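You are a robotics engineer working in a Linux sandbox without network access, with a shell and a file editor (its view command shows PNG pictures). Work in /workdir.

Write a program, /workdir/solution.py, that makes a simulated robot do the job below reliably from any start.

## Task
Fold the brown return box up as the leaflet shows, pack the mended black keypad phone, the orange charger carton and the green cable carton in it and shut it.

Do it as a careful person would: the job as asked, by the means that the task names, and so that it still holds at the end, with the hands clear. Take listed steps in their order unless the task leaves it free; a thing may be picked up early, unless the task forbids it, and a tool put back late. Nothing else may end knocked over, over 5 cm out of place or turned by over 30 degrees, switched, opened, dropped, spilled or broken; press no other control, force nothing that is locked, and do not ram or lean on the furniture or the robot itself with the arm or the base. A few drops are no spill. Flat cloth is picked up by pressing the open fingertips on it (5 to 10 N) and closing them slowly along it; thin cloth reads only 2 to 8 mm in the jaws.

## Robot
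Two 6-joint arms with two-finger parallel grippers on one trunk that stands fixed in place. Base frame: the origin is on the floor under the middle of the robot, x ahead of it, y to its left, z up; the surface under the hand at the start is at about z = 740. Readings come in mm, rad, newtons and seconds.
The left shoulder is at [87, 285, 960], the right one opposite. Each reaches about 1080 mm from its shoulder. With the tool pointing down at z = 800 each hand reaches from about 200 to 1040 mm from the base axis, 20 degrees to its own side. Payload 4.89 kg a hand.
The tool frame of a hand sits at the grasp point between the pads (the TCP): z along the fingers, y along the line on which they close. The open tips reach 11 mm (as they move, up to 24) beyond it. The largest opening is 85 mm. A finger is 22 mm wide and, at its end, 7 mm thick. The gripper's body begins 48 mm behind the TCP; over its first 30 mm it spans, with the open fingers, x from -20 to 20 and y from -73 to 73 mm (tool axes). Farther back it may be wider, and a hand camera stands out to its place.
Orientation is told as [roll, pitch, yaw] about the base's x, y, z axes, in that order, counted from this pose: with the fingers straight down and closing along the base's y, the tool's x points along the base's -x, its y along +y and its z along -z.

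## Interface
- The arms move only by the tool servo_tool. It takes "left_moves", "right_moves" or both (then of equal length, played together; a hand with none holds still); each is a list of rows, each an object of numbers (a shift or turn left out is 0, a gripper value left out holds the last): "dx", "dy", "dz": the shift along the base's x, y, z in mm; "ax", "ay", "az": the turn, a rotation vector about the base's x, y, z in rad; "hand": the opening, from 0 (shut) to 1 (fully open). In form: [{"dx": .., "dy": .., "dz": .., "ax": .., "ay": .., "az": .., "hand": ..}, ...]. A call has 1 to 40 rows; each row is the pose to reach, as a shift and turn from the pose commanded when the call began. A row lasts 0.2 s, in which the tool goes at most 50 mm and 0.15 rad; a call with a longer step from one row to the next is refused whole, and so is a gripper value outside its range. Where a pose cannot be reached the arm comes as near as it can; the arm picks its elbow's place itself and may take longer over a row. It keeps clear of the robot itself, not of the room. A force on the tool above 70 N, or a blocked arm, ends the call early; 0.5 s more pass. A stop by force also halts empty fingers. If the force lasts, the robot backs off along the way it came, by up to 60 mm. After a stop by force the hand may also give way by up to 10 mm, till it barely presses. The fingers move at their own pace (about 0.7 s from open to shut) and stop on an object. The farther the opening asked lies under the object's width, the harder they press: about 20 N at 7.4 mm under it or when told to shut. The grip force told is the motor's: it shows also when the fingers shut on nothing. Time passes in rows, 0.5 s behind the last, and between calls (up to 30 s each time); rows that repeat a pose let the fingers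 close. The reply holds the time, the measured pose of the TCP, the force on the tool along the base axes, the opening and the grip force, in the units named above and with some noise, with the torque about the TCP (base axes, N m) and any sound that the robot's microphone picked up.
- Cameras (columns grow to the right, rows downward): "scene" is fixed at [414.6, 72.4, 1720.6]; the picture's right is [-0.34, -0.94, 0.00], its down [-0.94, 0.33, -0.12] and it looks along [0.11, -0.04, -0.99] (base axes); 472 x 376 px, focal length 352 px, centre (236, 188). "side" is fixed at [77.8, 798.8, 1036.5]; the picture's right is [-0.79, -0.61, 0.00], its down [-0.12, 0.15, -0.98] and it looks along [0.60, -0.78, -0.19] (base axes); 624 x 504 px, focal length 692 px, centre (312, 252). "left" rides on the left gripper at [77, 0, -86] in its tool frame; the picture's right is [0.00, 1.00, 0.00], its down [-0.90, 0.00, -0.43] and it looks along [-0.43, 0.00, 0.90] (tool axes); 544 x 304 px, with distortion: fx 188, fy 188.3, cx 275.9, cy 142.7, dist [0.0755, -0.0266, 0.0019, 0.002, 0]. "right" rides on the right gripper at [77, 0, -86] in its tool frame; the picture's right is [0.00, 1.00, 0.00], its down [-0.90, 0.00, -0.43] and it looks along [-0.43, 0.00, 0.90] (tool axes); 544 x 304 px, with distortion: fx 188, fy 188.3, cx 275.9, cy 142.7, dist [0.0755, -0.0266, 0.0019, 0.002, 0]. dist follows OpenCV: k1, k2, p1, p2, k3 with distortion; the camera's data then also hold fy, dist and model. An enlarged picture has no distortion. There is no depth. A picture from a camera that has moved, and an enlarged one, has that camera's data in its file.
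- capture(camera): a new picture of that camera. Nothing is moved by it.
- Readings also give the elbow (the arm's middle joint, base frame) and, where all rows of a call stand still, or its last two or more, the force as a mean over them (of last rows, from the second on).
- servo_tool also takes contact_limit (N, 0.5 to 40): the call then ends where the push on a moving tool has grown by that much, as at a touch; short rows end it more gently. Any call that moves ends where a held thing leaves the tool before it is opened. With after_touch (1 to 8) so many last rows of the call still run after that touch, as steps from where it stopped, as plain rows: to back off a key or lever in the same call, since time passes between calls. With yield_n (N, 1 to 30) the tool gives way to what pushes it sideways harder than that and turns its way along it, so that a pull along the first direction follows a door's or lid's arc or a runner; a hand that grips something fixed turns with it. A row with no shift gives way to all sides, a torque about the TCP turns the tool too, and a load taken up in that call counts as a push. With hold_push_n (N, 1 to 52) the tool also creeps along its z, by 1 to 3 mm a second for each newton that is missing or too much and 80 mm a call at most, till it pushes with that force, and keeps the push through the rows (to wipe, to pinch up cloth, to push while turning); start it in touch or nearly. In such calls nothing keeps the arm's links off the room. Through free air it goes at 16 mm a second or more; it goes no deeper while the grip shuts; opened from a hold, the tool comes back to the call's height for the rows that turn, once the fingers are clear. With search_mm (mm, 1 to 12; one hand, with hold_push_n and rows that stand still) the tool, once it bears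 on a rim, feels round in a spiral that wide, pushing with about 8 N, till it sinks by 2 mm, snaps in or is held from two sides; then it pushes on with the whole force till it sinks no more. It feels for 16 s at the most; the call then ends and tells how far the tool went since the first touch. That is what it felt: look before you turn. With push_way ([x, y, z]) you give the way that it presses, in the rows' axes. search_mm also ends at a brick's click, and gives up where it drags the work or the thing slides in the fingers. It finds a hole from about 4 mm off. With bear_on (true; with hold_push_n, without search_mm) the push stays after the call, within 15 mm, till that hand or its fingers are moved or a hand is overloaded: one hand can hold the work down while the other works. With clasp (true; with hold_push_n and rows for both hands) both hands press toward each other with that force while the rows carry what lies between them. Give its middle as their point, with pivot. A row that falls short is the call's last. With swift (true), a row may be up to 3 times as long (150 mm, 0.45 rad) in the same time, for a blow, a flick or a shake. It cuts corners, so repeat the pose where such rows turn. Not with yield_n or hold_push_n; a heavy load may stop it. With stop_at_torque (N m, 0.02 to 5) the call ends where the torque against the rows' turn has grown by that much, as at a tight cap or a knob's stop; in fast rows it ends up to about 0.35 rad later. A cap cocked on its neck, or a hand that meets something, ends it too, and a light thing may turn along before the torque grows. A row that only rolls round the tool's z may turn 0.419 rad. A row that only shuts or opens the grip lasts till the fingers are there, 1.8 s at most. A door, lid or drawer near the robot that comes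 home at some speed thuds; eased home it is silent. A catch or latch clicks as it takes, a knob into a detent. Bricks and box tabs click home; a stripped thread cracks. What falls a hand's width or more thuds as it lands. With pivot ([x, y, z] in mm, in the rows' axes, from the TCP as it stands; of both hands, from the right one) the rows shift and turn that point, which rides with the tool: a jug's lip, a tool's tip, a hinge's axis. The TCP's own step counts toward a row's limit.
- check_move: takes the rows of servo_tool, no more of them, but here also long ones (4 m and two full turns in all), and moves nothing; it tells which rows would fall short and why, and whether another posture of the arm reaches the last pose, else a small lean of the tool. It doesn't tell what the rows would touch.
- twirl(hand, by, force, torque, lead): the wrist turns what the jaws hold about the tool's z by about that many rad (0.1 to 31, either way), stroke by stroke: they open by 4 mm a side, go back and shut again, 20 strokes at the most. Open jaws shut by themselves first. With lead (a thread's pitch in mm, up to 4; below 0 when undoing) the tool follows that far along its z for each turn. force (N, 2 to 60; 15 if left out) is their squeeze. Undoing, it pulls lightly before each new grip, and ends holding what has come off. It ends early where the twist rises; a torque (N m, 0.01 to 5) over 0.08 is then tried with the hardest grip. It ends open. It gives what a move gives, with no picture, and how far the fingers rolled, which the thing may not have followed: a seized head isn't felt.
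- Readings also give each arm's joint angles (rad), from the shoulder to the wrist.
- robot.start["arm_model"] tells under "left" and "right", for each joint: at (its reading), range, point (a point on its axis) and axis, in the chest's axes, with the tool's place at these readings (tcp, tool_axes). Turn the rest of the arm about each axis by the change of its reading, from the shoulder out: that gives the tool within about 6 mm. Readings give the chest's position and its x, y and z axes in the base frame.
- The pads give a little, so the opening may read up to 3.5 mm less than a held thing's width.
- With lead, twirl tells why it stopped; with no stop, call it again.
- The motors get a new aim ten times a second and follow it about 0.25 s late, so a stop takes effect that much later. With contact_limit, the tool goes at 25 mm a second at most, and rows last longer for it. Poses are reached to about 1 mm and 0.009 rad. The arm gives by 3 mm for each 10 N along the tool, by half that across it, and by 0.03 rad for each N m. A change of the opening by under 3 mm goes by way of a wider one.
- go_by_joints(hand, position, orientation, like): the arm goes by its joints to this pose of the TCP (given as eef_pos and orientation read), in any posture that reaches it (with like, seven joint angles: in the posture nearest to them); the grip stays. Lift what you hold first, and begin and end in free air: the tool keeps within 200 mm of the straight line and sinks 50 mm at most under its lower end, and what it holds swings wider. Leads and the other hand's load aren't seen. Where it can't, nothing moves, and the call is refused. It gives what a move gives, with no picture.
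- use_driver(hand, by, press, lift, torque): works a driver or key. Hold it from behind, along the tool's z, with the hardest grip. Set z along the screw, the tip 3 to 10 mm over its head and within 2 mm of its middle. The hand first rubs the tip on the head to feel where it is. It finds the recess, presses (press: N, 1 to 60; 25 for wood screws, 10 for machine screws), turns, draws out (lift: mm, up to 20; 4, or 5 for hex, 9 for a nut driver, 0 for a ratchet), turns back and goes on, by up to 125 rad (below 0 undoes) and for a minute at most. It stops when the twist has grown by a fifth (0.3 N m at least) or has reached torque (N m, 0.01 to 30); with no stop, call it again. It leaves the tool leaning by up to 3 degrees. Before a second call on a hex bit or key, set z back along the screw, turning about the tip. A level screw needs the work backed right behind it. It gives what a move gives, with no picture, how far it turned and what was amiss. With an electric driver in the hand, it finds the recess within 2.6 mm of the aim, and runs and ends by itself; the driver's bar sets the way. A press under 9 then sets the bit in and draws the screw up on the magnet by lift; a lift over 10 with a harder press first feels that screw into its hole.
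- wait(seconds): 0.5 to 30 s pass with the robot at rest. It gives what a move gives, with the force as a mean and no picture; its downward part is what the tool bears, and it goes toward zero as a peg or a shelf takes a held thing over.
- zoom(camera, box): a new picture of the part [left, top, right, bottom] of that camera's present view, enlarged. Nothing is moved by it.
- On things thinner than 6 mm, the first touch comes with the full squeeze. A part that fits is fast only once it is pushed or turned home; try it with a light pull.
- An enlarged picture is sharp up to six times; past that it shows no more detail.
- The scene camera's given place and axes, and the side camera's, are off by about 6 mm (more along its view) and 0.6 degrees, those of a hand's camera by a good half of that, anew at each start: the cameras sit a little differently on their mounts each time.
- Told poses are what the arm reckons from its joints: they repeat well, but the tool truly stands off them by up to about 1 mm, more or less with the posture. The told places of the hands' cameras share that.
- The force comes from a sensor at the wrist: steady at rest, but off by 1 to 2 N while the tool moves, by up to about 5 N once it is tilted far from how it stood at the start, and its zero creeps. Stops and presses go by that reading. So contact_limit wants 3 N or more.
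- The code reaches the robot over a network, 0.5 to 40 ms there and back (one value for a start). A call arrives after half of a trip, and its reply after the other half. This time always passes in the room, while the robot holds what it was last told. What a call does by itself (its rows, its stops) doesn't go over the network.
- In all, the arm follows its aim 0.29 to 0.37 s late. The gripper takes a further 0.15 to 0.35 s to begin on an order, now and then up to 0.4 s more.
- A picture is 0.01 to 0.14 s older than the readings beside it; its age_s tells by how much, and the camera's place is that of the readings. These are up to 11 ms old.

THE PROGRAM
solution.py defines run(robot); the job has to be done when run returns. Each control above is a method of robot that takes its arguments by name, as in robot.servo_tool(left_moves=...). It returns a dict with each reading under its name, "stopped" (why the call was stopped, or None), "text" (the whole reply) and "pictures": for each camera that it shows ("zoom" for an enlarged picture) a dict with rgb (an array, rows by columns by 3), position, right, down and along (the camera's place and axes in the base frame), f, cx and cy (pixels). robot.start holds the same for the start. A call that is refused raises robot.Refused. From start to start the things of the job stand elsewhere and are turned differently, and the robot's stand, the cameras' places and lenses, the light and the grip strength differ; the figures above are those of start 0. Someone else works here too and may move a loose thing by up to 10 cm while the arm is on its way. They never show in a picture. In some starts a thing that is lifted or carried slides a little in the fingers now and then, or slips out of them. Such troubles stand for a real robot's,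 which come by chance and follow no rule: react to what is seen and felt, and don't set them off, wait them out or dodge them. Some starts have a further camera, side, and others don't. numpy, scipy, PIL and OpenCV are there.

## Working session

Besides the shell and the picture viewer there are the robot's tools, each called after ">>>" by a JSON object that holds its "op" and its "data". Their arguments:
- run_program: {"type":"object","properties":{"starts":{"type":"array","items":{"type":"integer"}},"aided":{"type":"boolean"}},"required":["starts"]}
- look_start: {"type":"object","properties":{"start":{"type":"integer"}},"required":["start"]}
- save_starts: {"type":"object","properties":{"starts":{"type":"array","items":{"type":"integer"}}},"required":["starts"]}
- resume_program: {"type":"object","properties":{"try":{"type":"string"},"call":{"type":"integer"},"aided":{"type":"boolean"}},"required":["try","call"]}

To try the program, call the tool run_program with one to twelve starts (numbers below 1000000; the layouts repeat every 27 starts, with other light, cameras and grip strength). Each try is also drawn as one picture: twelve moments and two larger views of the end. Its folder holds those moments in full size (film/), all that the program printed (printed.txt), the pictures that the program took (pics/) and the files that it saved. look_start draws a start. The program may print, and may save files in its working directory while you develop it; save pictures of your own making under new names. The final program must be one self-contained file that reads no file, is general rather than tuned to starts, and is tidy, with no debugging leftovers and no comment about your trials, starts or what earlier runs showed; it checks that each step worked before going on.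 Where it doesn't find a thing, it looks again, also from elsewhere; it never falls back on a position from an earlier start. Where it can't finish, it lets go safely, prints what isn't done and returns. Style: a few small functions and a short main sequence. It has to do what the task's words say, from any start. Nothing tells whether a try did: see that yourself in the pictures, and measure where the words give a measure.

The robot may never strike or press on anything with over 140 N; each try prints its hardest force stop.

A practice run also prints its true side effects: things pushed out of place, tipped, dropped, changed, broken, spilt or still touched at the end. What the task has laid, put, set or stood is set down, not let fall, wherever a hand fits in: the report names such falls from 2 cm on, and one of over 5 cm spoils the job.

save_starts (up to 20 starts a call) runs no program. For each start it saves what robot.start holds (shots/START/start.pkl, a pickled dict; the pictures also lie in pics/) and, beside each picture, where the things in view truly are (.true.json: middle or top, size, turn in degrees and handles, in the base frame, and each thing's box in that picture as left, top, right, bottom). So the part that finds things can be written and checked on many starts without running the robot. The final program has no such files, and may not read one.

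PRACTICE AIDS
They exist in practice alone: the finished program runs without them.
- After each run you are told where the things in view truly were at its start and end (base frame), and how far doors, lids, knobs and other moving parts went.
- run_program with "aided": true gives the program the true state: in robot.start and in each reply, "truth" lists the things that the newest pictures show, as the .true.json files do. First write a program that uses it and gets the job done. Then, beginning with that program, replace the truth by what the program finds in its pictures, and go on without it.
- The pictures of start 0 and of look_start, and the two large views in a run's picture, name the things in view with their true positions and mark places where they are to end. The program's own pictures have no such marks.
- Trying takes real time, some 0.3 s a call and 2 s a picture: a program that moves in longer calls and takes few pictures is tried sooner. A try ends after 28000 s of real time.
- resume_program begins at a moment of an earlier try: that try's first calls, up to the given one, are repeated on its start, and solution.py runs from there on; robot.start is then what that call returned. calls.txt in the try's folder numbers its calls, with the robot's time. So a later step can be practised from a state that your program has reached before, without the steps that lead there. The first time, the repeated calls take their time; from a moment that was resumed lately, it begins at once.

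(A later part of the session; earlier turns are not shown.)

>>> {"op": "run_program", "data": {"starts": [0], "aided": true}}

```text
start 0: the program ran to its end; ended at 3 s after 7 calls; force stops 0; side effects: none; picture: runs/003_start0/film.png
truly, at the start (base frame, mm): brown return box middle [541.0, 148.0, 741.0], turned -54.0 degrees; mended black keypad phone middle [458.0, -68.0, 748.0], turned -104.0 degrees; brown return box inside top [542.0, 149.0, 743.0], turned -54.0 degrees; orange charger carton middle [733.0, 21.0, 752.0], turned 122.0 degrees; green cable carton middle [641.0, -94.0, 749.0], turned 99.0 degrees; brown return box left lid wing middle [611.0, 335.0, 741.0], turned to 0.0 degrees (shut 90.0, open 0.0); brown return box lid flap middle [735.0, 291.0, 741.0], turned to 0.0 degrees (shut 90.0, open 0.0); brown return box lid middle [674.0, 246.0, 741.0], turned to -0.0 degrees (shut 90.0, open 0.0); brown return box left back ear middle [538.0, 295.0, 741.0], turned to 0.0 degrees (shut 90.0, open 0.0); brown return box back wall middle [609.0, 198.0, 741.0], turned to -0.0 degrees (shut 90.0, open 0.0); green bench cloth middle [674.0, -326.0, 765.0], its own corners [[594.0, -311.0, 755.0], [591.0, -386.0, 745.0], [638.0, -369.0, 767.0], [699.0, -216.0, 741.0]], 22% lying open; brown return box right lid wing middle [741.0, 160.0, 741.0], turned to 0.0 degrees (shut 90.0, open 0.0); brown return box left side middle [469.0, 244.0, 741.0], turned to 0.0 degrees (shut 90.0, open 0.0); teal port panel middle [657.0, 687.0, 760.0], turned -90.0 degrees; brown return box right front ear middle [542.0, -1.0, 741.0], turned to -0.0 degrees (shut 90.0, open 0.0); brown return box right side middle [612.0, 51.0, 741.0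], turned to 0.0 degrees (shut 90.0, open 0.0)
truly, at the end (base frame, mm): brown return box middle [541.0, 148.0, 741.0], turned -54.0 degrees; mended black keypad phone middle [458.0, -68.0, 748.0], turned -104.0 degrees; brown return box inside top [542.0, 149.0, 743.0], turned -54.0 degrees; orange charger carton middle [733.0, 21.0, 752.0], turned 122.0 degrees; green cable carton middle [641.0, -94.0, 749.0], turned 99.0 degrees; brown return box right back ear middle [680.0, 101.0, 741.0], turned to 0.0 degrees (shut 90.0, open 0.0); brown return box back wall middle [609.0, 198.0, 741.0], turned to -0.0 degrees (shut 90.0, open 0.0); brown return box right side middle [612.0, 51.0, 741.0], turned to 0.0 degrees (shut 90.0, open 0.0); brown return box right lid wing middle [741.0, 160.0, 741.0], turned to 0.0 degrees (shut 90.0, open 0.0); brown return box lid middle [674.0, 246.0, 741.0], turned to -0.0 degrees (shut 90.0, open 0.0); box folding leaflet middle [915.0, 128.0, 873.0], turned -91.0 degrees; green bench cloth middle [674.0, -326.0, 765.0], its own corners [[594.0, -311.0, 755.0], [591.0, -386.0, 745.0], [638.0, -369.0, 767.0], [699.0, -216.0, 741.0]], 22% lying open; brown return box right front ear middle [542.0, -1.0, 741.0], turned to -0.0 degrees (shut 90.0, open 0.0); brown return box lid flap middle [735.0, 291.0, 741.0], turned to 0.0 degrees (shut 90.0, open 0.0); brown return box front wall middle [472.0, 97.0, 741.0], turned to -0.0 degrees (shut 90.0, open 0.0); brown return box left back ear middle [538.0, 295.0, 741.0], turned to 0.0 degrees (shut 90.0, open 0.0)
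truly, parts that move: brown return box left lid wing turns from 90 (shut) to 0 (open) degrees: 0 at the start, 0 to 0 on the way, 0 at the end; brown return box lid flap turns from 90 (shut) to 0 (open) degrees: 0 at the start, 0 to 0 on the way, 0 at the end; brown return box lid turns from 90 (shut) to 0 (open) degrees: -0 at the start, -0 to -0 on the way, -0 at the end; brown return box left back ear turns from 90 (shut) to 0 (open) degrees: 0 at the start, 0 to 0 on the way, 0 at the end; brown return box back wall turns from 90 (shut) to 0 (open) degrees: -0 at the start, -0 to -0 on the way, -0 at the end; brown return box right lid wing turns from 90 (shut) to 0 (open) degrees: 0 at the start, 0 to 0 on the way, 0 at the end; brown return box left side turns from 90 (shut) to 0 (open) degrees: 0 at the start, 0 to 0 on the way, 0 at the end; brown return box right front ear turns from 90 (shut) to 0 (open) degrees: -0 at the start, -0 to -0 on the way, -0 at the end
 return box right lid wing', 'centre': [741.0, 160.0, 741.0], 'handles': [[758.0, 155.0, 741.0]], 'moves': 'turns', 'axis': [-0.8, -0.59, 0.0], 'pivot': [728.0, 172.0, 741.0], 'now': 0.0, 'shut_open': [90.0, 0.0]}
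{'name': 'brown return box left side', 'centre': [469.0, 244.0, 741.0], 'moves': 'turns', 'axis': [0.8, 0.59, 0.0], 'pivot': [483.0, 225.0, 741.0], 'now': 0.0, 'shut_open': [90.0, 0.0]}
{'name': 'teal port panel', 'centre': [657.0, 687.0, 760.0], 'size': [4.0, 60.0, 28.0], 'yaw': -90.0, 'tilt': 0, 'foot_top_z': [746.0, 774.0]}
{'name': 'brown return box right front ear', 'centre': [542.0, -1.0, 741.0], 'handles': [[521.0, -11.0, 741.0]], 'moves': 'turns', 'axis': [-0.59, 0.8, 0.0], 'pivot': [566.0, 16.0, 741.0], 'now': -0.0, 'shut_open': [90.0, 0.0]}
{'name': 'brown return box right side', 'centre': [612.0, 51.0, 741.0], 'moves': 'turns', 'axis': [-0.8, -0.59, 0.0], 'pivot': [598.0, 70.0, 741.0], 'now': 0.0, 'shut_open': [90.0, 0.0]}
leaf_side (504, 624, 3) {'position': array([  77.8,  798.8, 1036.5]), 'right': array([-0.794 , -0.6079,  0.    ]), 'down': array([-0.1167,  0.1524, -0.9814]), 'along': array([ 0.5966, -0.7792, -0.192 ]), 'f': 1517.2, 'cx': 683.7, 'cy': 267.3, 'age_s': 0.105}
blank_side (504, 624, 3) {'position': array([  77.8,  798.8, 1036.5]), 'right': array([-0.794 , -0.6079,  0.    ]), 'down': array([-0.1167,  0.1524, -0.9814]), 'along': array([ 0.5966, -0.7792, -0.192 ]), 'f': 1053.7, 'cx': 353.1, 'cy': 120.5, 'age_s': 0.066}
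t: 2.8
left_eef_pos: [648.9, 135.6, 1045.9]
left_orientation: [0.005, -0.6, 0.0]
left_contact_force: [1.7, -0.1, -1.1]
left_wrist_torque: [0.02, 0.13, 0.03]
left_opening: 85.3
left_grip_force: 0.0
left_joint angles: [0.311, 0.209, 0.0, 1.852, 2.637, 1.749, 0.258]
left_elbow: [142.0, 385.9, 1376.0]
right_eef_pos: [641.7, -157.5, 1062.4]
right_orientation: [0.0, 0.0, 0.0]
right_contact_force: [-0.2, -0.2, 0.4]
right_wrist_torque: [0.06, -0.02, -0.01]
right_opening: 85.3
right_grip_force: 0.0
right_joint angles: [0.213, 0.326, 0.0, 1.393, 1.719, 1.571, 0.213]
right_elbow: [192.1, -384.0, 1362.9]
left joints allow a turn about the tool's z of: [3.316, -2.793]
chest position: [0.0, 0.1, 959.7]
chest axes: [[1.0, 0.0, 0.0], [0.0, 1.0, 0.0], [0.0, 0.0, 1.0]] []
leaf_left (307, 544, 3) {'position': array([ 536.4,  134.4, 1072.6]), 'right': array([-0.0021,  1.    ,  0.0033]), 'down': array([ 0.503 , -0.0019,  0.8644]), 'along': array([ 0.8644,  0.0034, -0.5029]), 'f': 294.9, 'cx': 274.1, 'cy': 187.7, 'age_s': 0.046}
```

```bash
cd /workdir; ls -R runs/003_start0; cat runs/003_start0/calls.txt; cat runs/003_start0/printed.txt | cut -c1-400 | head -70
```

```text
runs/003_start0:
blank_scene.png
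blank_side.png
calls.txt
film
film.png
leaf_left.png
leaf_scene.png
leaf_side.png
left1.png
pics
printed.txt
solution.py

runs/003_start0/film:
00_0s.png
01_0s.png
02_0s.png
03_0s.png
04_0s.png
05_0s.png
06_3s.png
07_3s.png
08_3s.png
09_3s.png
10_3s.png
11_3s.png

runs/003_start0/pics:
000_left.json
000_left.png
000_right.json
000_right.png
000_scene.json
000_scene.png
000_side.json
000_side.png
001_zoom.json
001_zoom.png
002_zoom.json
002_zoom.png
003_zoom.json
003_zoom.png
004_zoom.json
004_zoom.png
006_left.json
006_left.png
007_zoom.json
007_zoom.png
1 0.0 s zoom
2 0.1 s zoom
3 0.2 s zoom
4 0.3 s zoom
5 2.8 s servo_tool
6 2.8 s capture
7 2.8 s zoom
[
{
"name": "brown return box",
"centre": [
541.0,
148.0,
741.0
],
"size": [
193.0,
123.0,
3.0
],
"yaw": -54.0,
"tilt": 0,
"foot_top_z": [
740.0,
743.0
]
},
{
"name": "mended black keypad phone",
"cen
leaf_scene (376, 472, 3) {'position': array([ 414.6,   72.4, 1720.6]), 'right': array([-0.3368, -0.9416,  0.    ]), 'down': array([-0.9352,  0.3345, -0.116 ]), 'along': array([ 0.1092, -0.0391, -0.9932]), 'f': 756.0, 'cx': 442.0, 'cy': 403.3, 'age_s': 0.047}
blank_scene (376, 472, 3) {'position': array([ 414.6,   72.4, 1720.6]), 'right': array([-0.3368, -0.9416,  0.    ]), 'down': array([-0.9352,  0.3345, -0.116 ]), 'along': array([ 0.1092, -0.0391, -0.9932]), 'f': 779.3, 'cx': 348.8, 'cy': 183.6, 'age_s': 0.061}
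2.21 times; it has an f, cx and cy of its own
dict_keys(['stopped', 'text', '2.21 times; it has an f, cx and cy of its own', 'truth', 'pictures'])
{'name': 'brown return box', 'centre': [541.0, 148.0, 741.0], 'size': [193.0, 123.0, 3.0], 'yaw': -54.0, 'tilt': 0, 'foot_top_z': [740.0, 743.0]}
{'name': 'mended black keypad phone', 'centre': [458.0, -68.0, 748.0], 'size': [45.0, 104.0, 16.0], 'yaw': -104.0, 'tilt': 0, 'foot_top_z': [740.0, 756.0]}
{'name': 'brown return box inside', 'top': [542.0, 149.0, 743.0], 'size': [166.0, 86.0], 'yaw': -54.0}
{'name': 'orange charger carton', 'centre': [733.0, 21.0, 752.0], 'size': [44.0, 68.0, 24.0], 'yaw': 122.0, 'tilt': 0, 'foot_top_z': [740.0, 764.0]}
{'name': 'green cable carton', 'centre': [641.0, -94.0, 749.0], 'size': [38.0, 70.0, 18.0], 'yaw': 99.0, 'tilt': 0, 'foot_top_z': [740.0, 758.0]}
{'name': 'brown return box left lid wing', 'centre': [611.0, 335.0, 741.0], 'handles': [[612.0, 353.0, 741.0]], 'moves': 'turns', 'axis': [0.8, 0.59, 0.0], 'pivot': [619.0, 320.0, 741.0], 'now': 0.0, 'shut_open': [90.0, 0.0]}
{'name': 'brown return box lid flap', 'centre': [735.0, 291.0, 741.0], 'handles': [[744.0, 298.0, 741.0]], 'moves': 'turns', 'axis': [0.59, -0.8, 0.0], 'pivot': [719.0, 279.0, 741.0], 'now': 0.0, 'shut_open': [90.0, 0.0]}
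{'name': 'brown return box lid', 'centre': [674.0, 246.0, 741.0], 'moves': 'turns', 'axis': [0.59, -0.8, 0.0], 'pivot': [628.0, 212.0, 741.0], 'now': -0.0, 'shut_open': [90.0, 0.0]}
{'name': 'brown return box left back ear', 'centre': [538.0, 295.0, 741.0], 'handles': [[559.0, 299.0, 741.0]], 'moves': 'turns', 'axis': [0.59, -0.8, 0.0], 'pivot': [516.0, 279.0, 741.0], 'now': 0.0, 'shut_open': [90.0, 0.0]}
{'name': 'brown return box back wall', 'centre': [609.0, 198.0, 741.0], 'moves': 'turns', 'axis': [0.59, -0.8, 0.0], 'pivot': [590.0, 184.0, 741.0], 'now': -0.0, 'shut_open': [90.0, 0.0]}
{'name': 'green bench cloth', 'centre': [674.0, -326.0, 765.0], 'corners': [[594.0, -311.0, 755.0], [591.0, -386.0, 745.0], [742.0, -384.0, 752.0], [733.0, -239.0, 760.0]], 'top_z': 808.0, 'own_corners': [[594.0, -311.0, 755.0], [591.0, -386.0, 745.0], [638.0, -369.0, 767.0], [699.0, -216.0, 741.0]], 'lies_open': 0.22}
{'name': 'brown return box right lid wing', 'centre': [741.0, 160.0, 741.0], 'handles': [[758.0, 155.0, 741.0]], 'moves': 'turns', 'axis': [-0.8, -0.59, 0.0], 'pivot': [728.0, 172.0, 741.0], 'now': 0.0, 'shut_open': [90.0, 0.0]}
{'name': 'brown return box left side', 'centre': [469.0, 244.0, 741.0], 'moves': 'turns', 'axis': [0.8, 0.59, 0.0], 'pivot': [483.0, 225.0, 741.0], 'now': 0.0, 'shut_open': [90.0, 0.0]}
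{'name': 'teal port panel', 'centre': [657.0, 687.0, 760.0], 'size': [4.0, 60.0, 28.0], 'yaw': -90.0, 'tilt': 0, 'foot_top_z': [746.0, 774.0]}
{'name': 'brown return box right front ear', 'centre': [542.0, -1.0, 741.0], 'handles': [[521.0, -11.0, 741.0]], 'moves': 'turns', 'axis': [-0.59, 0.8, 0.0], 'pivot': [566.0, 16.0, 741.0], 'now': -0.0, 'shut_open': [90.0, 0.0]}
{'name': 'brown return box right side', 'centre': [612.0, 51.0, 741.0], 'moves': 'turns', 'axis': [-0.8, -0.59, 0.0], 'pivot': [598.0, 70.0, 741.0], 'now': 0.0, 'shut_open': [90.0, 0.0]}
leaf_side (504, 624, 3) {'position': array([  77.8,  798.8, 1036.5]), 'right': array([-0.794 , -0.6079,  0.    ]), 'down': array([-0.1167,  0.1524, -0.9814]), 'along': array([ 0.5966, -0.7792, -0.192 ]), 'f': 1517.2, 'cx': 683.7, 'cy': 267.3, 'age_s': 0.105}
blank_side (504, 624, 3) {'position': array([  77.8,  798.8, 1036.5]), 'right': array([-0.794 , -0.6079,  0.    ]), 'down': array([-0.1167,  0.1524, -0.9814]), 'along': array([ 0.5966, -0.7792, -0.192 ]), 'f': 1053.7, 'cx': 353.1, 'cy': 120.5, 'age_s': 0.066}
t: 2.8
left_eef_pos: [648.9, 135.6, 1045.9]
left_orientation: [0.005, -0.6, 0.0]
left_contact_force: [1.7, -0.1, -1.1]
left_wrist_torque: [0.02, 0.13, 0.03]
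left_opening: 85.3
left_grip_force: 0.0
left_joint angles: [0.311, 0.209, 0.0, 1.852, 2.637, 1.749, 0.258]
left_elbow: [142.0, 385.9, 1376.0]
right_eef_pos: [641.7, -157.5, 1062.4]
right_orientation: [0.0, 0.0, 0.0]
right_contact_force: [-0.2, -0.2, 0.4]
right_wrist_torque: [0.06, -0.02, -0.01]
right_opening: 85.3
right_grip_force: 0.0
right_joint angles: [0.213, 0.326, 0.0, 1.393, 1.719, 1.571, 0.213]
right_elbow: [192.1, -384.0, 1362.9]
left joints allow a turn about the tool's z of: [3.316, -2.793]
chest position: [0.0, 0.1, 959.7]
chest axes: [[1.0, 0.0, 0.0], [0.0, 1.0, 0.0], [0.0, 0.0, 1.0]] []
leaf_left (307, 544, 3) {'position': array([ 536.4,  134.4, 1072.6]), 'right': array([-0.0021,  1.    ,  0.0033]), 'down': array([ 0.503 , -0.0019,  0.8644]), 'along': array([ 0.8644,  0.0034, -0.5029]), 'f': 294.9, 'cx': 274.1, 'cy': 187.7, 'age_s': 0.046}
```

View /workdir/runs/003_start0/leaf_left.png

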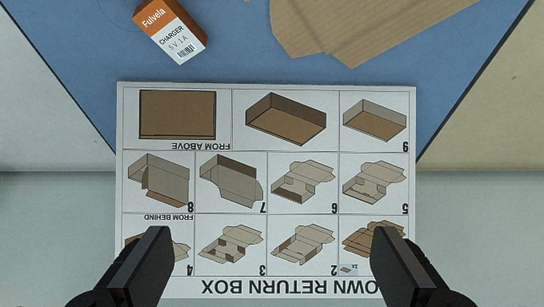

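View /workdir/runs/003_start0/blank_scene.png

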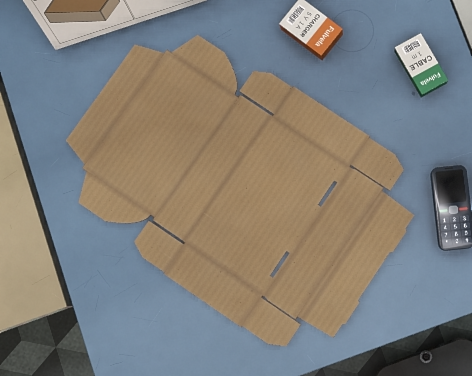

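View /workdir/runs/003_start0/blank_side.png

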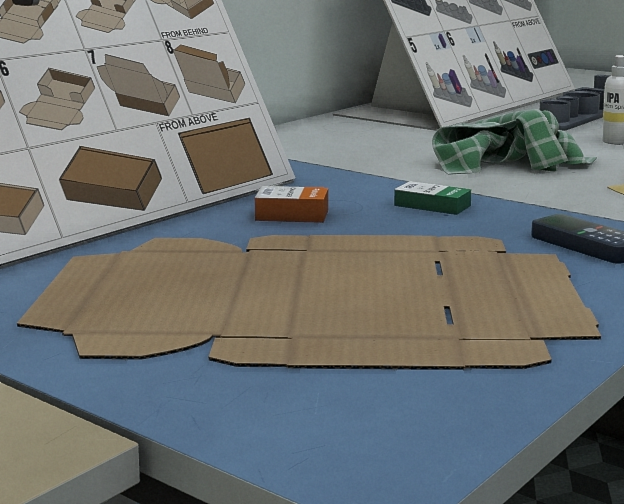

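View /workdir/runs/003_start0/film.png

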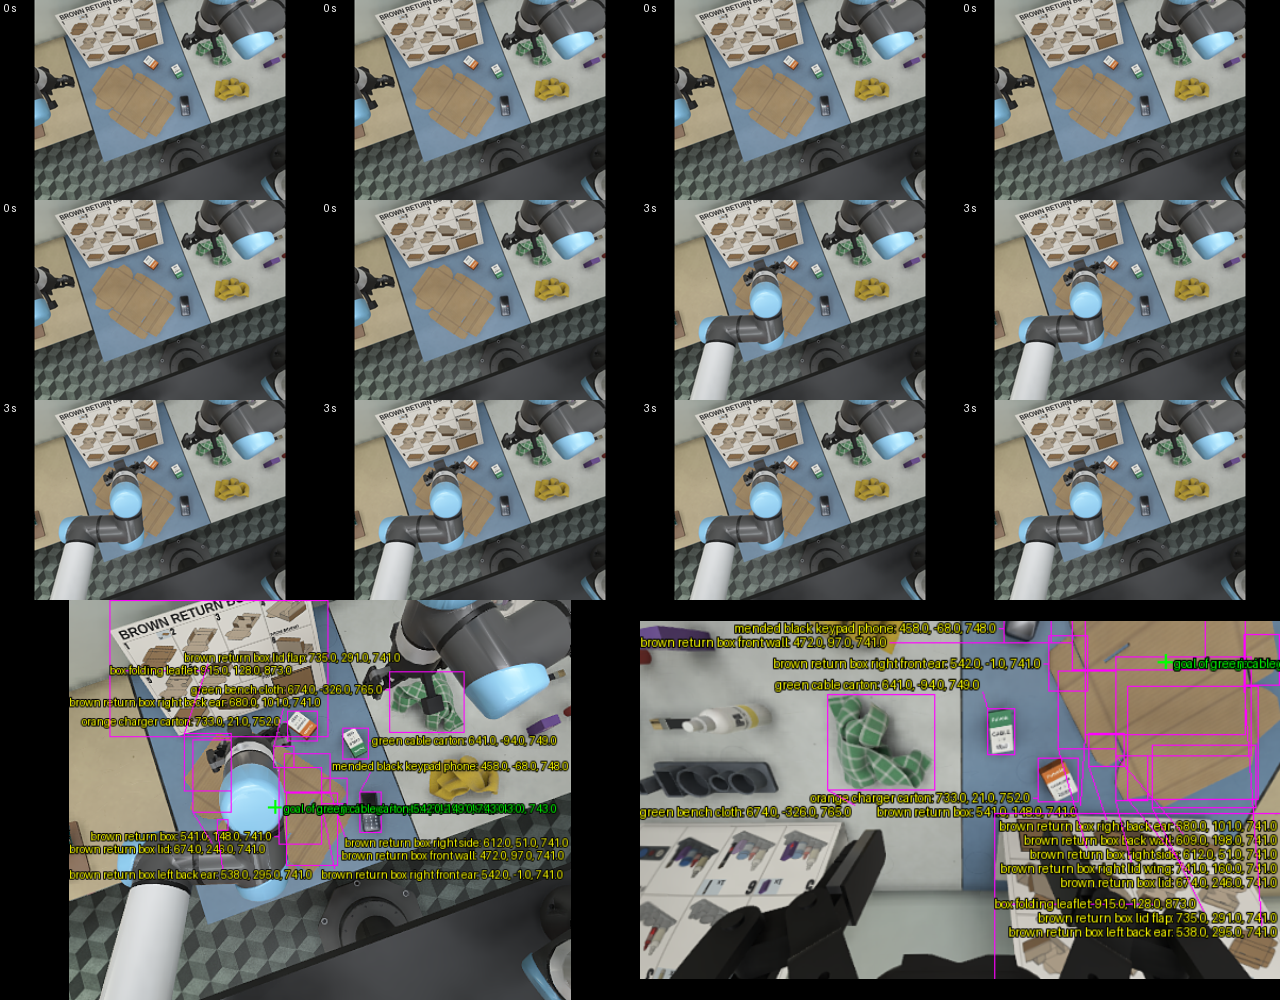

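```bash
cd /workdir; cat > solution.py <<'EOF'
import numpy as np, json
from PIL import Image
def run(robot):
    s=robot.start
    def z(cam,box,name):
        r=robot.zoom(camera=cam,box=box)
        p=r['pictures']['zoom']
        Image.fromarray(p['rgb']).save(name+'.png')
        return r
    # blank close-ups from the scene camera
    z('scene',[100,110,190,190],'b1'); z('scene',[150,110,240,190],'b2'); z('scene',[125,180,215,260],'b3'); z('scene',[185,160,275,245],'b4')
    rows=[dict(dx=-10*(i+1)/8,dy=-275*(i+1)/8,dz=60*(i+1)/8,ay=-0.9*(i+1)/8) for i in range(8)]
    r=robot.servo_tool(left_moves=rows)
    r=robot.capture(camera='left')
    p=r['pictures']['left']
    Image.fromarray(p['rgb']).save('left1.png')
    print({k:v for k,v in p.items() if k!='rgb'})
    for i in range(4):
        for j in range(3):
            x0=170+i*53; y0=45+j*50
            z('left',[x0-22,y0-8,x0+78,y0+58],f'leaf_{j}_{i}')
EOF
```

```text
(no output)
```

>>> {"op": "run_program", "data": {"starts": [0]}}

```text
start 0: the program ran to its end; ended at 4 s after 18 calls; force stops 0; side effects: none; picture: runs/004_start0/film.png
truly, at the start (base frame, mm): brown return box middle [541.0, 148.0, 741.0], turned -54.0 degrees; mended black keypad phone middle [458.0, -68.0, 748.0], turned -104.0 degrees; brown return box inside top [542.0, 149.0, 743.0], turned -54.0 degrees; orange charger carton middle [733.0, 21.0, 752.0], turned 122.0 degrees; green cable carton middle [641.0, -94.0, 749.0], turned 99.0 degrees; brown return box left lid wing middle [611.0, 335.0, 741.0], turned to 0.0 degrees (shut 90.0, open 0.0); brown return box lid flap middle [735.0, 291.0, 741.0], turned to 0.0 degrees (shut 90.0, open 0.0); brown return box lid middle [674.0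, 246.0, 741.0], turned to -0.0 degrees (shut 90.0, open 0.0); brown return box left back ear middle [538.0, 295.0, 741.0], turned to 0.0 degrees (shut 90.0, open 0.0); brown return box back wall middle [609.0, 198.0, 741.0], turned to -0.0 degrees (shut 90.0, open 0.0); green bench cloth middle [674.0, -326.0, 765.0], its own corners [[594.0, -311.0, 755.0], [591.0, -386.0, 745.0], [638.0, -369.0, 767.0], [699.0, -216.0, 741.0]], 22% lying open; brown return box right lid wing middle [741.0, 160.0, 741.0], turned to 0.0 degrees (shut 90.0, open 0.0); brown return box left side middle [469.0, 244.0, 741.0], turned to 0.0 degrees (shut 90.0, open 0.0); teal port panel middle [657.0, 687.0, 760.0], turned -90.0 degrees; brown return box right front ear middle [542.0, -1.0, 741.0], turned to -0.0 degrees (shut 90.0, open 0.0); brown return box right side middle [612.0, 51.0, 741.0], turned to 0.0 degrees (shut 90.0, open 0.0)
truly, at the end (base frame, mm): brown return box middle [541.0, 148.0, 741.0], turned -54.0 degrees; mended black keypad phone middle [458.0, -68.0, 748.0], turned -104.0 degrees; brown return box inside top [542.0, 149.0, 743.0], turned -54.0 degrees; orange charger carton middle [733.0, 21.0, 752.0], turned 122.0 degrees; green cable carton middle [641.0, -94.0, 749.0], turned 99.0 degrees; brown return box right back ear middle [680.0, 101.0, 741.0], turned to 0.0 degrees (shut 90.0, open 0.0); brown return box right lid wing middle [741.0, 160.0, 741.0], turned to 0.0 degrees (shut 90.0, open 0.0); brown return box back wall middle [609.0, 198.0, 741.0], turned to -0.0 degrees (shut 90.0, open 0.0); brown return box right side middle [612.0, 51.0, 741.0], turned to 0.0 degrees (shut 90.0, open 0.0); brown return box lid middle [674.0, 246.0, 741.0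], turned to -0.0 degrees (shut 90.0, open 0.0); box folding leaflet middle [915.0, 128.0, 873.0], turned -91.0 degrees; green bench cloth middle [674.0, -326.0, 765.0], its own corners [[594.0, -311.0, 755.0], [591.0, -386.0, 745.0], [638.0, -369.0, 767.0], [699.0, -216.0, 741.0]], 22% lying open; brown return box lid flap middle [735.0, 291.0, 741.0], turned to 0.0 degrees (shut 90.0, open 0.0); brown return box right front ear middle [542.0, -1.0, 741.0], turned to -0.0 degrees (shut 90.0, open 0.0); brown return box front wall middle [472.0, 97.0, 741.0], turned to -0.0 degrees (shut 90.0, open 0.0); brown return box left back ear middle [538.0, 295.0, 741.0], turned to 0.0 degrees (shut 90.0, open 0.0)
truly, parts that move: brown return box left lid wing turns from 90 (shut) to 0 (open) degrees: 0 at the start, 0 to 0 on the way, 0 at the end; brown return box lid flap turns from 90 (shut) to 0 (open) degrees: 0 at the start, 0 to 0 on the way, 0 at the end; brown return box lid turns from 90 (shut) to 0 (open) degrees: -0 at the start, -0 to -0 on the way, -0 at the end; brown return box left back ear turns from 90 (shut) to 0 (open) degrees: 0 at the start, 0 to 0 on the way, 0 at the end; brown return box back wall turns from 90 (shut) to 0 (open) degrees: -0 at the start, -0 to -0 on the way, -0 at the end; brown return box right lid wing turns from 90 (shut) to 0 (open) degrees: 0 at the start, 0 to 0 on the way, 0 at the end; brown return box left side turns from 90 (shut) to 0 (open) degrees: 0 at the start, 0 to 0 on the way, 0 at the end; brown return box right front ear turns from 90 (shut) to 0 (open) degrees: -0 at the start, -0 to -0 on the way, -0 at the end
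{'position': array([ 552.8,  129.6, 1038.5]), 'right': array([-0.0035,  1.    , -0.0037]), 'down': array([0.2238, 0.0044, 0.9746]), 'along': array([ 0.9746,  0.0026, -0.2238]), 'f': 188.0, 'cx': 275.9, 'cy': 142.7, 'fy': 188.3, 'dist': array([ 0.0755, -0.0266,  0.0019,  0.002 ,  0.    ]), 'model': 'radial', 'age_s': 0.02}
```

```bash
cd /workdir; cat > mont.py <<'EOF'
import sys
from PIL import Image, ImageDraw
def mont(out, files, cols, rot=0, scale=1.0, label=True):
    ims=[Image.open(f).convert('RGB').rotate(rot) for f in files]
    ims=[i.resize((int(i.width*scale),int(i.height*scale)),Image.LANCZOS) for i in ims]
    w=max(i.width for i in ims); h=max(i.height for i in ims)
    rows=(len(ims)+cols-1)//cols
    W=Image.new('RGB',(w*cols,h*rows))
    for k,i in enumerate(ims):
        if label:
            d=ImageDraw.Draw(i); t=files[k].split('/')[-1][:-4]; d.rectangle([0,0,6*len(t)+4,12],fill=(0,0,0)); d.text((2,0),t,fill=(255,255,0))
        W.paste(i,(w*(k%cols),h*(k//cols)))
    W.save(out)
if __name__=='__main__':
    mont(sys.argv[1], sys.argv[4:], int(sys.argv[2]), scale=float(sys.argv[3]))
EOF
python3 -c "
from mont import mont
d='runs/004_start0/'
mont('pics/leafA.png',[d+f'leaf_{j}_{i}.png' for j in (2,1,0) for i in (3,2,1,0)][:12],4,rot=180,scale=0.85,label=False)
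mont('pics/blankA.png',[d+f'b{i}.png' for i in (1,2,3,4)],2,scale=1.3)
"
```

```text
(no output)
```

View /workdir/pics/leafA.png

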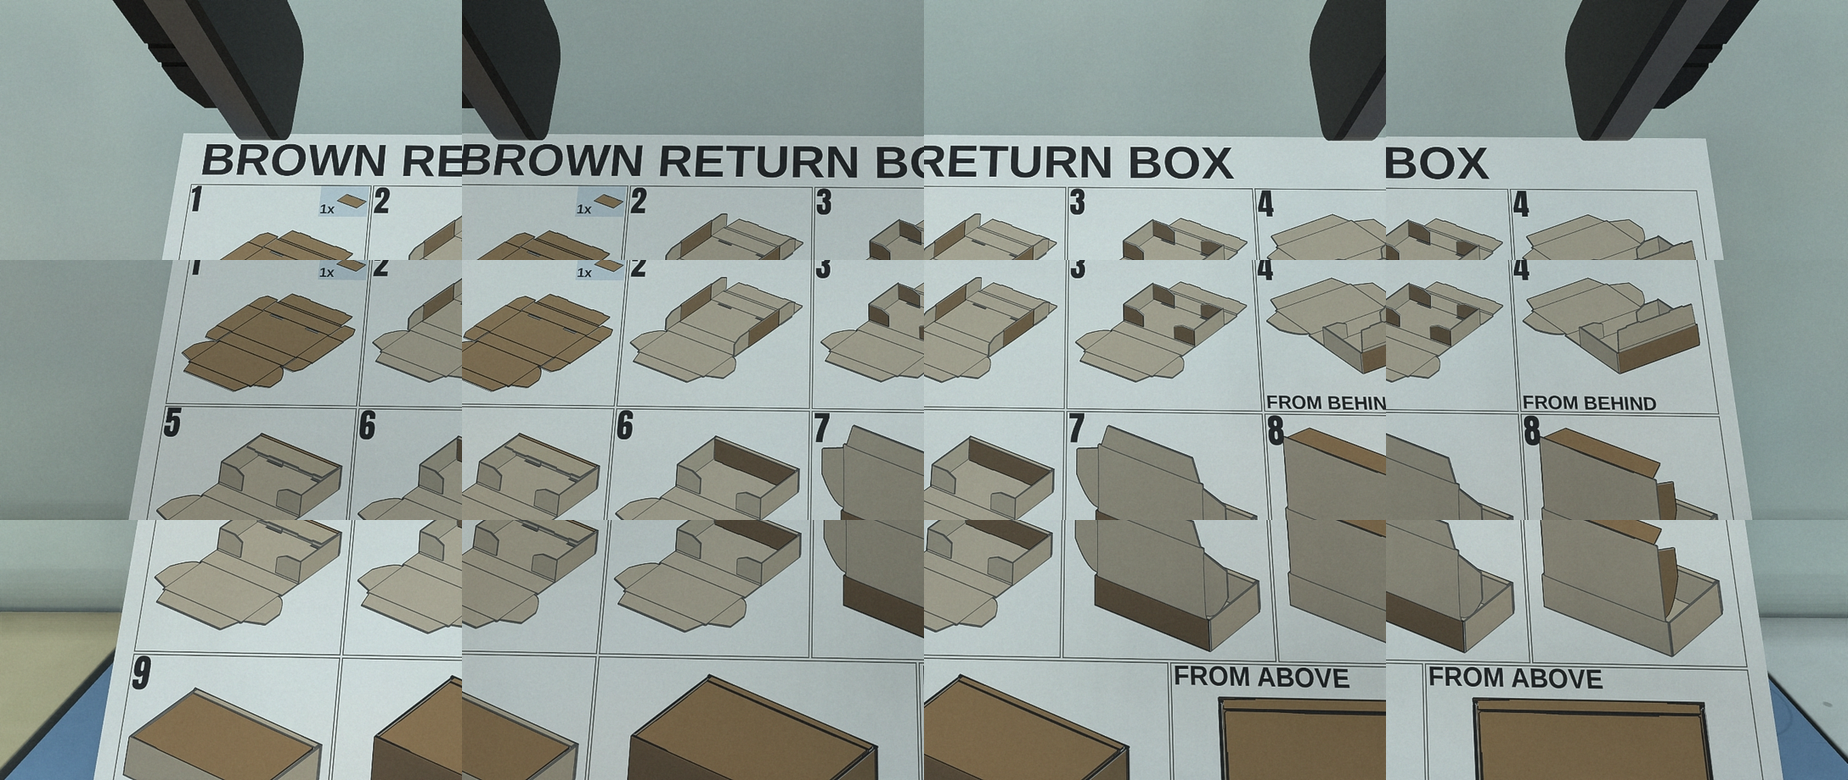

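View /workdir/pics/blankA.png

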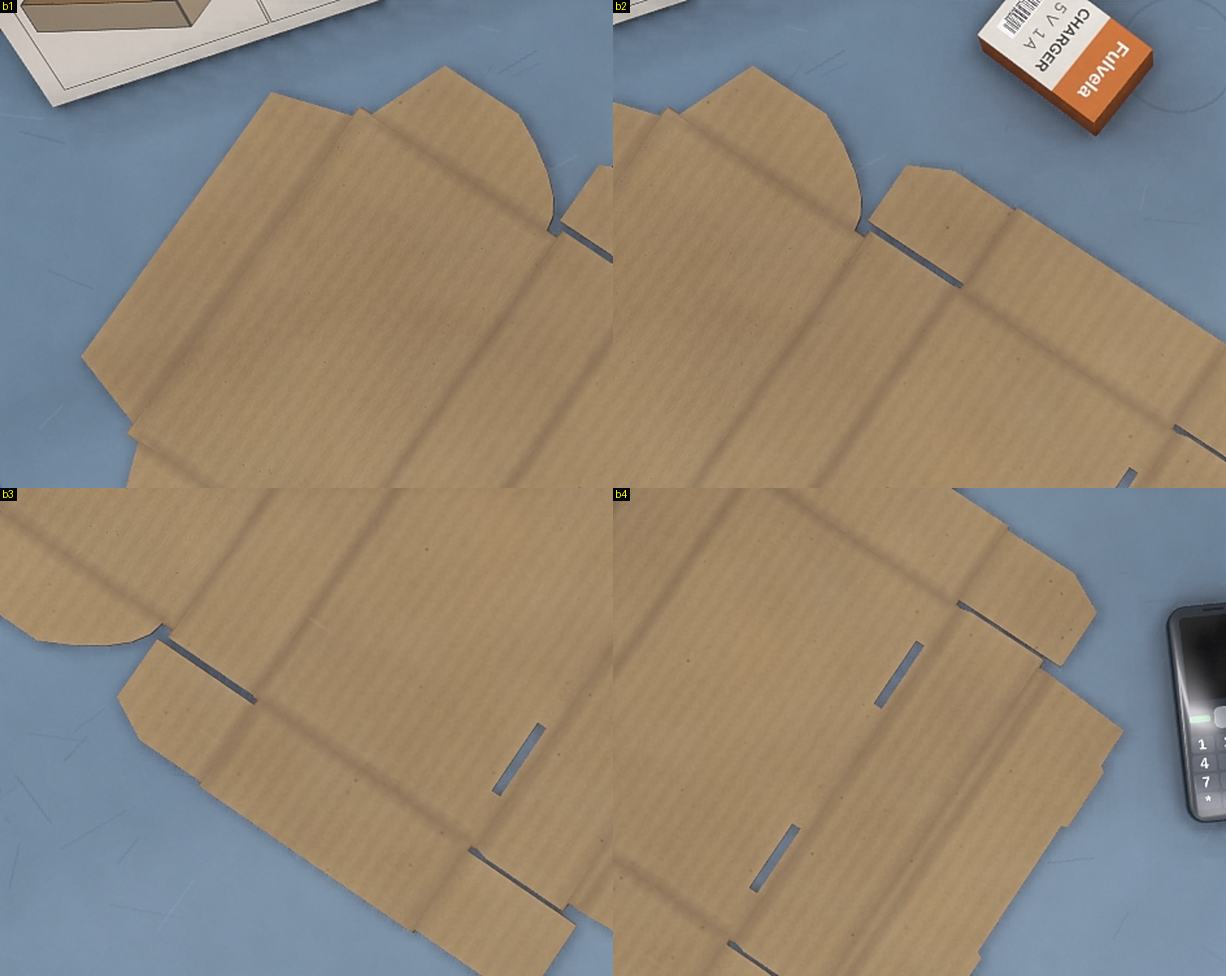

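```bash
cd /workdir; cat > geo.py <<'EOF'
import json,glob,numpy as np,collections
acc=collections.defaultdict(list)
for s in range(27):
    g={}
    for f in glob.glob(f'shots/{s}/pics/*.true.json'):
        for x in json.load(open(f))['things']: g[x['name']]=x
    b=g['brown return box']; 
    # refine yaw from far parts
    a=np.radians(b['yaw']); c=np.array(b['centre'][:2])
    for n in ('brown return box lid flap','brown return box lid'):
        if n in g:
            d=np.array(g[n]['centre'][:2])-c; a=np.arctan2(d[1],d[0])-np.pi/2; break
    R=np.array([[np.cos(a),np.sin(a)],[-np.sin(a),np.cos(a)]])
    for n,x in g.items():
        if n.startswith('brown return box '):
            for k in ('centre','pivot','top'):
                if k in x: acc[n,k].append(list(R@(np.array(x[k][:2])-c))+[x[k][2]])
            if 'handles' in x: acc[n,'h'].append(list(R@(np.array(x['handles'][0][:2])-c))+[0])
            if 'now' in x: acc[n,'now'].append([x['now']]+x['shut_open'])
    print(s,b['centre'],b['yaw'],[ (n,x.get('centre'),x.get('yaw'),x.get('size')) for n,x in g.items() if 'leaflet' in n])
for k in sorted(acc): print(k,len(acc[k]),np.round(np.mean(acc[k],0),1),np.round(np.std(acc[k],0),1))
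EOF
python3 geo.py
```

```text
0 [541.0, 148.0, 741.0] -54.0 []
1 [498.0, 211.0, 741.0] -64.0 []
2 [371.0, 53.0, 741.0] -69.0 [('box folding leaflet', [849.0, 20.0, 873.0], -90.0, [420.0, 193.0, 265.0])]
3 [645.0, 106.0, 741.0] 85.0 []
4 [458.0, 144.0, 741.0] -103.0 []
5 [516.0, -41.0, 741.0] -54.0 []
6 [397.0, 142.0, 741.0] -82.0 []
7 [443.0, 105.0, 741.0] -109.0 [('box folding leaflet', [825.0, 50.0, 873.0], -88.0, [420.0, 193.0, 265.0])]
8 [627.0, 10.0, 741.0] -156.0 []
9 [362.0, 128.0, 741.0] -88.0 [('box folding leaflet', [791.0, 12.0, 873.0], -88.0, [420.0, 193.0, 265.0])]
10 [491.0, 146.0, 741.0] 28.0 []
11 [549.0, -36.0, 741.0] -113.0 []
12 [502.0, -34.0, 741.0] 17.0 []
13 [536.0, 65.0, 741.0] -98.0 []
14 [418.0, 168.0, 741.0] -36.0 []
15 [543.0, 176.0, 741.0] -76.0 []
16 [418.0, 132.0, 741.0] -35.0 [('box folding leaflet', [771.0, 80.0, 873.0], -93.0, [420.0, 193.0, 265.0])]
17 [559.0, 204.0, 741.0] 116.0 [('box folding leaflet', [895.0, 28.0, 873.0], -102.0, [420.0, 193.0, 265.0])]
18 [528.0, 149.0, 741.0] -81.0 []
19 [334.0, 181.0, 741.0] -86.0 [('box folding leaflet', [799.0, 136.0, 873.0], -90.0, [420.0, 193.0, 265.0]), ('caddy leaflet', [782.0, -630.0, 873.0], -90.0, [420.0, 193.0, 265.0])]
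20 [610.0, 211.0, 741.0] 50.0 []
21 [599.0, -10.0, 741.0] -69.0 []
22 [443.0, 115.0, 741.0] -82.0 []
23 [519.0, 203.0, 741.0] 64.0 []
24 [524.0, 34.0, 741.0] -95.0 []
25 [484.0, 116.0, 741.0] -27.0 [('box folding leaflet', [846.0, 61.0, 873.0], -91.0, [420.0, 193.0, 265.0])]
26 [511.0, 10.0, 741.0] -37.0 [('box folding leaflet', [872.0, -29.0, 873.0], -96.0, [420.0, 193.0, 265.0])]
('brown return box back wall', 'centre') 26 [  0.   85.2 741. ] [0.4 0.5 0. ]
('brown return box back wall', 'now') 26 [ 0. 90.  0.] [0. 0. 0.]
('brown return box back wall', 'pivot') 26 [1.00e-01 6.15e+01 7.41e+02] [0.4 0.4 0. ]
('brown return box front wall', 'centre') 12 [-1.00e-01 -8.54e+01  7.41e+02] [0.6 0.4 0. ]
('brown return box front wall', 'now') 12 [ 0. 90.  0.] [0. 0. 0.]
('brown return box front wall', 'pivot') 12 [-1.00e-01 -6.17e+01  7.41e+02] [0.5 0.4 0. ]
('brown return box inner wall', 'centre') 5 [-1.000e-01 -1.385e+02  7.410e+02] [0.5 0.4 0. ]
('brown return box inner wall', 'h') 5 [  -0.  -153.9    0. ] [0.7 0.2 0. ]
('brown return box inner wall', 'now') 5 [ 0. 90.  0.] [0. 0. 0.]
('brown return box inner wall', 'pivot') 5 [ 1.000e-01 -1.157e+02  7.410e+02] [0.4 0.3 0. ]
('brown return box inside', 'top') 27 [-1.00e-01  1.60e+00  7.43e+02] [0.4 0.5 0. ]
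('brown return box left back ear', 'centre') 23 [-119.9   84.6  741. ] [0.4 0.4 0. ]
('brown return box left back ear', 'h') 23 [-110.5  104.6    0. ] [0.3 0.4 0. ]
('brown return box left back ear', 'now') 23 [ 0. 90.  0.] [0. 0. 0.]
('brown return box left back ear', 'pivot') 23 [-120.7   58.1  741. ] [0.4 0.4 0. ]
('brown return box left front ear', 'centre') 7 [-120.2  -87.4  741. ] [0.6 0.4 0. ]
('brown return box left front ear', 'h') 7 [-110.9 -110.4    0. ] [0.7 0.3 0. ]
('brown return box left front ear', 'now') 7 [ 0. 90.  0.] [0. 0. 0.]
('brown return box left front ear', 'pivot') 7 [-120.8  -58.2  741. ] [0.4 0.4 0. ]
('brown return box left lid wing', 'centre') 22 [-109.3  167.9  741. ] [0.3 0.4 0. ]
('brown return box left lid wing', 'h') 22 [-123.  179.    0.] [0.4 0.4 0. ]
('brown return box left lid wing', 'now') 22 [ 0. 90.  0.] [0. 0. 0.]
('brown return box left lid wing', 'pivot') 22 [-92.  165.2 741. ] [0.3 0.4 0. ]
('brown return box left side', 'centre') 18 [-1.202e+02 -2.000e-01  7.410e+02] [0.3 0.5 0. ]
('brown return box left side', 'now') 18 [ 0. 90.  0.] [0. 0. 0.]
('brown return box left side', 'pivot') 18 [-9.66e+01 -2.00e-01  7.41e+02] [0.4 0.4 0. ]
('brown return box lid', 'centre') 24 [-1.000e-01  1.653e+02  7.410e+02] [0.3 0.3 0. ]
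('brown return box lid', 'now') 24 [ 0. 90.  0.] [0. 0. 0.]
('brown return box lid', 'pivot') 24 [ -0.  108.5 741. ] [0.4 0.3 0. ]
('brown return box lid flap', 'centre') 21 [  0.  240.8 741. ] [0.  0.3 0. ]
('brown return box lid flap', 'h') 21 [-1.000e-01  2.525e+02  0.000e+00] [0.4 0.4 0. ]
('brown return box lid flap', 'now') 21 [ 0. 90.  0.] [0. 0. 0.]
('brown return box lid flap', 'pivot') 21 [ -0.  221.5 741. ] [0.4 0.5 0. ]
('brown return box right back ear', 'centre') 20 [119.9  84.7 741. ] [0.4 0.5 0. ]
('brown return box right back ear', 'h') 20 [115.7 104.7   0. ] [0.4 0.5 0. ]
('brown return box right back ear', 'now') 20 [ 0. 90.  0.] [0. 0. 0.]
('brown return box right back ear', 'pivot') 20 [120.8  58.2 741. ] [0.4 0.5 0. ]
('brown return box right front ear', 'centre') 10 [120.1 -87.5 741. ] [0.6 0.5 0. ]
('brown return box right front ear', 'h') 10 [ 115.8 -110.3    0. ] [0.4 0.7 0. ]
('brown return box right front ear', 'now') 10 [ 0. 90.  0.] [0. 0. 0.]
('brown return box right front ear', 'pivot') 10 [120.8 -58.3 741. ] [0.5 0.5 0. ]
('brown return box right lid wing', 'centre') 23 [109.2 167.9 741. ] [0.4 0.6 0. ]
('brown return box right lid wing', 'h') 23 [122.9 178.9   0. ] [0.4 0.4 0. ]
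('brown return box right lid wing', 'now') 23 [ 0. 90.  0.] [0. 0. 0.]
('brown return box right lid wing', 'pivot') 23 [ 92.  165.3 741. ] [0.5 0.5 0. ]
('brown return box right side', 'centre') 20 [ 1.202e+02 -2.000e-01  7.410e+02] [0.4 0.6 0. ]
('brown return box right side', 'now') 20 [ 0. 90.  0.] [0. 0. 0.]
('brown return box right side', 'pivot') 20 [ 9.66e+01 -1.00e-01  7.41e+02] [0.4 0.5 0. ]
('brown return box wall top', 'centre') 8 [-1.000e-01 -1.123e+02  7.410e+02] [0.6 0.2 0. ]
('brown return box wall top', 'now') 8 [ 0. 90.  0.] [0. 0. 0.]
('brown return box wall top', 'pivot') 8 [-2.000e-01 -1.087e+02  7.410e+02] [0.5 0.4 0. ]
```

```bash
cd /workdir; cat > rect.py <<'EOF'
import json,numpy as np,cv2
from scipy.optimize import least_squares
d='runs/004_start0/pics/'
import glob
fs=sorted(glob.glob(d+'*zoom.png'))[:4]
a=np.radians(-53.7); c=np.array([541,148.])
S=4
us=np.arange(-160,160,1/S); vs=np.arange(280,-180,-1/S)
U,V=np.meshgrid(us,vs)
def rect(f,a,c):
    cam=json.load(open(f[:-4]+'.json')); im=cv2.imread(f)
    P=np.stack([c[0]+np.cos(a)*U-np.sin(a)*V,c[1]+np.sin(a)*U+np.cos(a)*V,743+0*U],-1)-np.array(cam['position'])
    z=P@np.array(cam['along'])
    x=cam['cx']+cam['f']*(P@np.array(cam['right']))/z-0.5; y=cam['cy']+cam['f']*(P@np.array(cam['down']))/z-0.5
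    return cv2.remap(im,x.astype('f4'),y.astype('f4'),cv2.INTER_CUBIC), (x>1)&(y>1)&(x<im.shape[1]-2)&(y<im.shape[0]-2)
def full(a,c):
    A=0;W=0
    for f in fs:
        r,m=rect(f,a,c); A=A+r*m[...,None].astype(float); W=W+m
    r,m=rect('runs/003_start0/pics/002_zoom.png',a,c); A=A+r*m[...,None]*0.01; W=W+m*0.01
    return (A/np.maximum(W,1e-3)[...,None]).astype('u1')
# symmetrise
def mask(im): return cv2.GaussianBlur(((im[...,2].astype(int)-im[...,0])>10).astype('f4'),(0,0),2)
from scipy.optimize import minimize
def cost(p):
    m=mask(full(a+p[0]/100,c+p[1]*np.array([np.cos(a),np.sin(a)])))[120:-60,50:-50]
    return np.abs(m-m[:,::-1]).mean()
r=minimize(cost,[0,0],method='Nelder-Mead',options=dict(initial_simplex=[[0,0],[1,0],[0,3]],maxfev=40))
print(r.x,r.fun)
p=r.x; c=c+p[1]*np.array([np.cos(a),np.sin(a)]); a=a+p[0]/100
im=full(a,c)
m=(mask(im)>0.5).astype('u1')
cs,h=cv2.findContours(m,cv2.RETR_CCOMP,cv2.CHAIN_APPROX_NONE)
for k in cs:
    if cv2.contourArea(k)>500:
        ap=cv2.approxPolyDP(k,2.5,True)[:,0]
        print([(round(float(us[x]),1),round(float(vs[y]),1)) for x,y in ap])
g=cv2.cvtColor(im,cv2.COLOR_BGR2GRAY).astype(float)
prof=cv2.GaussianBlur(g[:,(160-25)*S:(160+25)*S].mean(1)[:,None],(0,0),4)[:,0]
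from scipy.signal import find_peaks
print('v creases',vs[find_peaks(-prof,prominence=3)[0]])
prof=cv2.GaussianBlur(g[(280-40)*S:(280+40)*S].mean(0)[:,None],(0,0),4)[:,0]
print('u creases',us[find_peaks(-prof,prominence=3)[0]])
cv2.imwrite('pics/rect.png',cv2.resize(im,None,fx=0.6,fy=0.6,interpolation=cv2.INTER_AREA))
EOF
python3 rect.py
```

```text
[0.40890005 1.851059  ] 0.006386435125023127
[(74.5, 246.5), (-74.2, 246.5), (-76.2, 244.2), (-86.5, 210.2), (-88.2, 208.5), (-91.0, 208.5), (-92.8, 207.2), (-93.2, 201.8), (-95.2, 200.2), (-128.0, 187.5), (-130.8, 184.8), (-130.8, 144.0), (-123.5, 129.5), (-115.0, 116.5), (-106.8, 107.8), (-99.5, 103.2), (-94.0, 102.0), (-93.0, 100.8), (-93.0, 97.5), (-96.8, 95.0), (-96.8, 49.5), (-98.5, 46.2), (-100.0, 47.5), (-100.2, 99.2), (-131.0, 99.5), (-132.2, 98.5), (-141.8, 79.2), (-141.8, 47.0), (-143.5, 45.0), (-144.0, -24.0), (-143.8, -71.2), (-142.0, -73.5), (-142.2, -109.8), (-134.2, -127.2), (-131.5, -130.8), (-101.0, -131.0), (-100.0, -121.5), (-100.0, -73.2), (-98.2, -72.8), (-97.5, -76.5), (-98.8, -80.8), (-98.8, -121.5), (-97.8, -122.8), (-95.0, -123.0), (-94.2, -124.2), (-91.8, -169.5), (-90.8, -172.5), (-89.2, -173.5), (-72.5, -173.8), (-68.2, -176.5), (-39.2, -176.8), (-36.0, -174.0), (-34.0, -173.5), (34.8, -173.8), (38.8, -176.8), (66.5, -176.8), (69.0, -176.2), (71.8, -173.8), (90.0, -173.5), (91.2, -170.8), (94.0, -123.8), (97.8, -122.5), (98.5, -121.0), (98.8, -106.8), (99.8, -111.2), (100.0, -130.2), (101.2, -131.2), (131.0, -131.2), (133.5, -128.2), (141.8, -111.8), (141.8, -73.5), (143.8, -70.5), (143.5, 44.0), (141.5, 47.2), (141.2, 80.2), (131.0, 99.5), (100.2, 99.5), (99.5, 98.0), (99.8, 47.5), (98.0, 46.2), (96.5, 49.5), (96.5, 95.0), (92.8, 97.5), (93.5, 102.0), (100.2, 103.8), (106.0, 107.5), (114.0, 115.8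), (123.2, 129.5), (130.5, 144.0), (130.8, 184.8), (130.2, 186.5), (92.8, 202.0), (92.5, 207.2), (90.5, 208.8), (87.2, 209.0), (86.0, 211.0), (77.2, 240.5)]
[(98.2, -72.5), (99.8, -73.5), (99.8, -95.5), (99.0, -99.8), (98.8, -81.8), (97.0, -76.0)]
[(34.8, -67.2), (36.2, -65.8), (70.2, -65.8), (71.5, -67.0), (71.5, -69.0), (70.5, -70.2), (36.0, -70.2), (34.8, -69.0)]
[(-71.8, -66.8), (-70.5, -65.8), (-36.5, -65.8), (-35.2, -66.8), (-35.2, -69.2), (-36.5, -70.2), (-43.8, -70.5), (-70.5, -70.2), (-71.8, -69.2)]
[(76.5, 280.0), (127.8, 241.5), (128.5, 242.8), (129.8, 241.0), (130.0, 242.8), (132.0, 239.2), (149.8, 225.0), (153.8, 222.5), (155.2, 222.8), (155.0, 225.5), (156.5, 227.2), (155.8, 229.5), (122.2, 280.0)]
[(-124.5, 280.0), (-160.0, 280.0), (-160.0, 232.5)]
v creases [ 248.25  226.    208.25  187.    179.5   172.    148.75  141.5   133.75
  126.    118.5    95.5    72.     48.25   31.75    9.      1.25  -29.25
  -52.5   -60.    -74.75  -85.75  -93.5  -101.   -121.75 -129.   -175.25]
u creases [-145.25  -96.75   96.    145.25]
```

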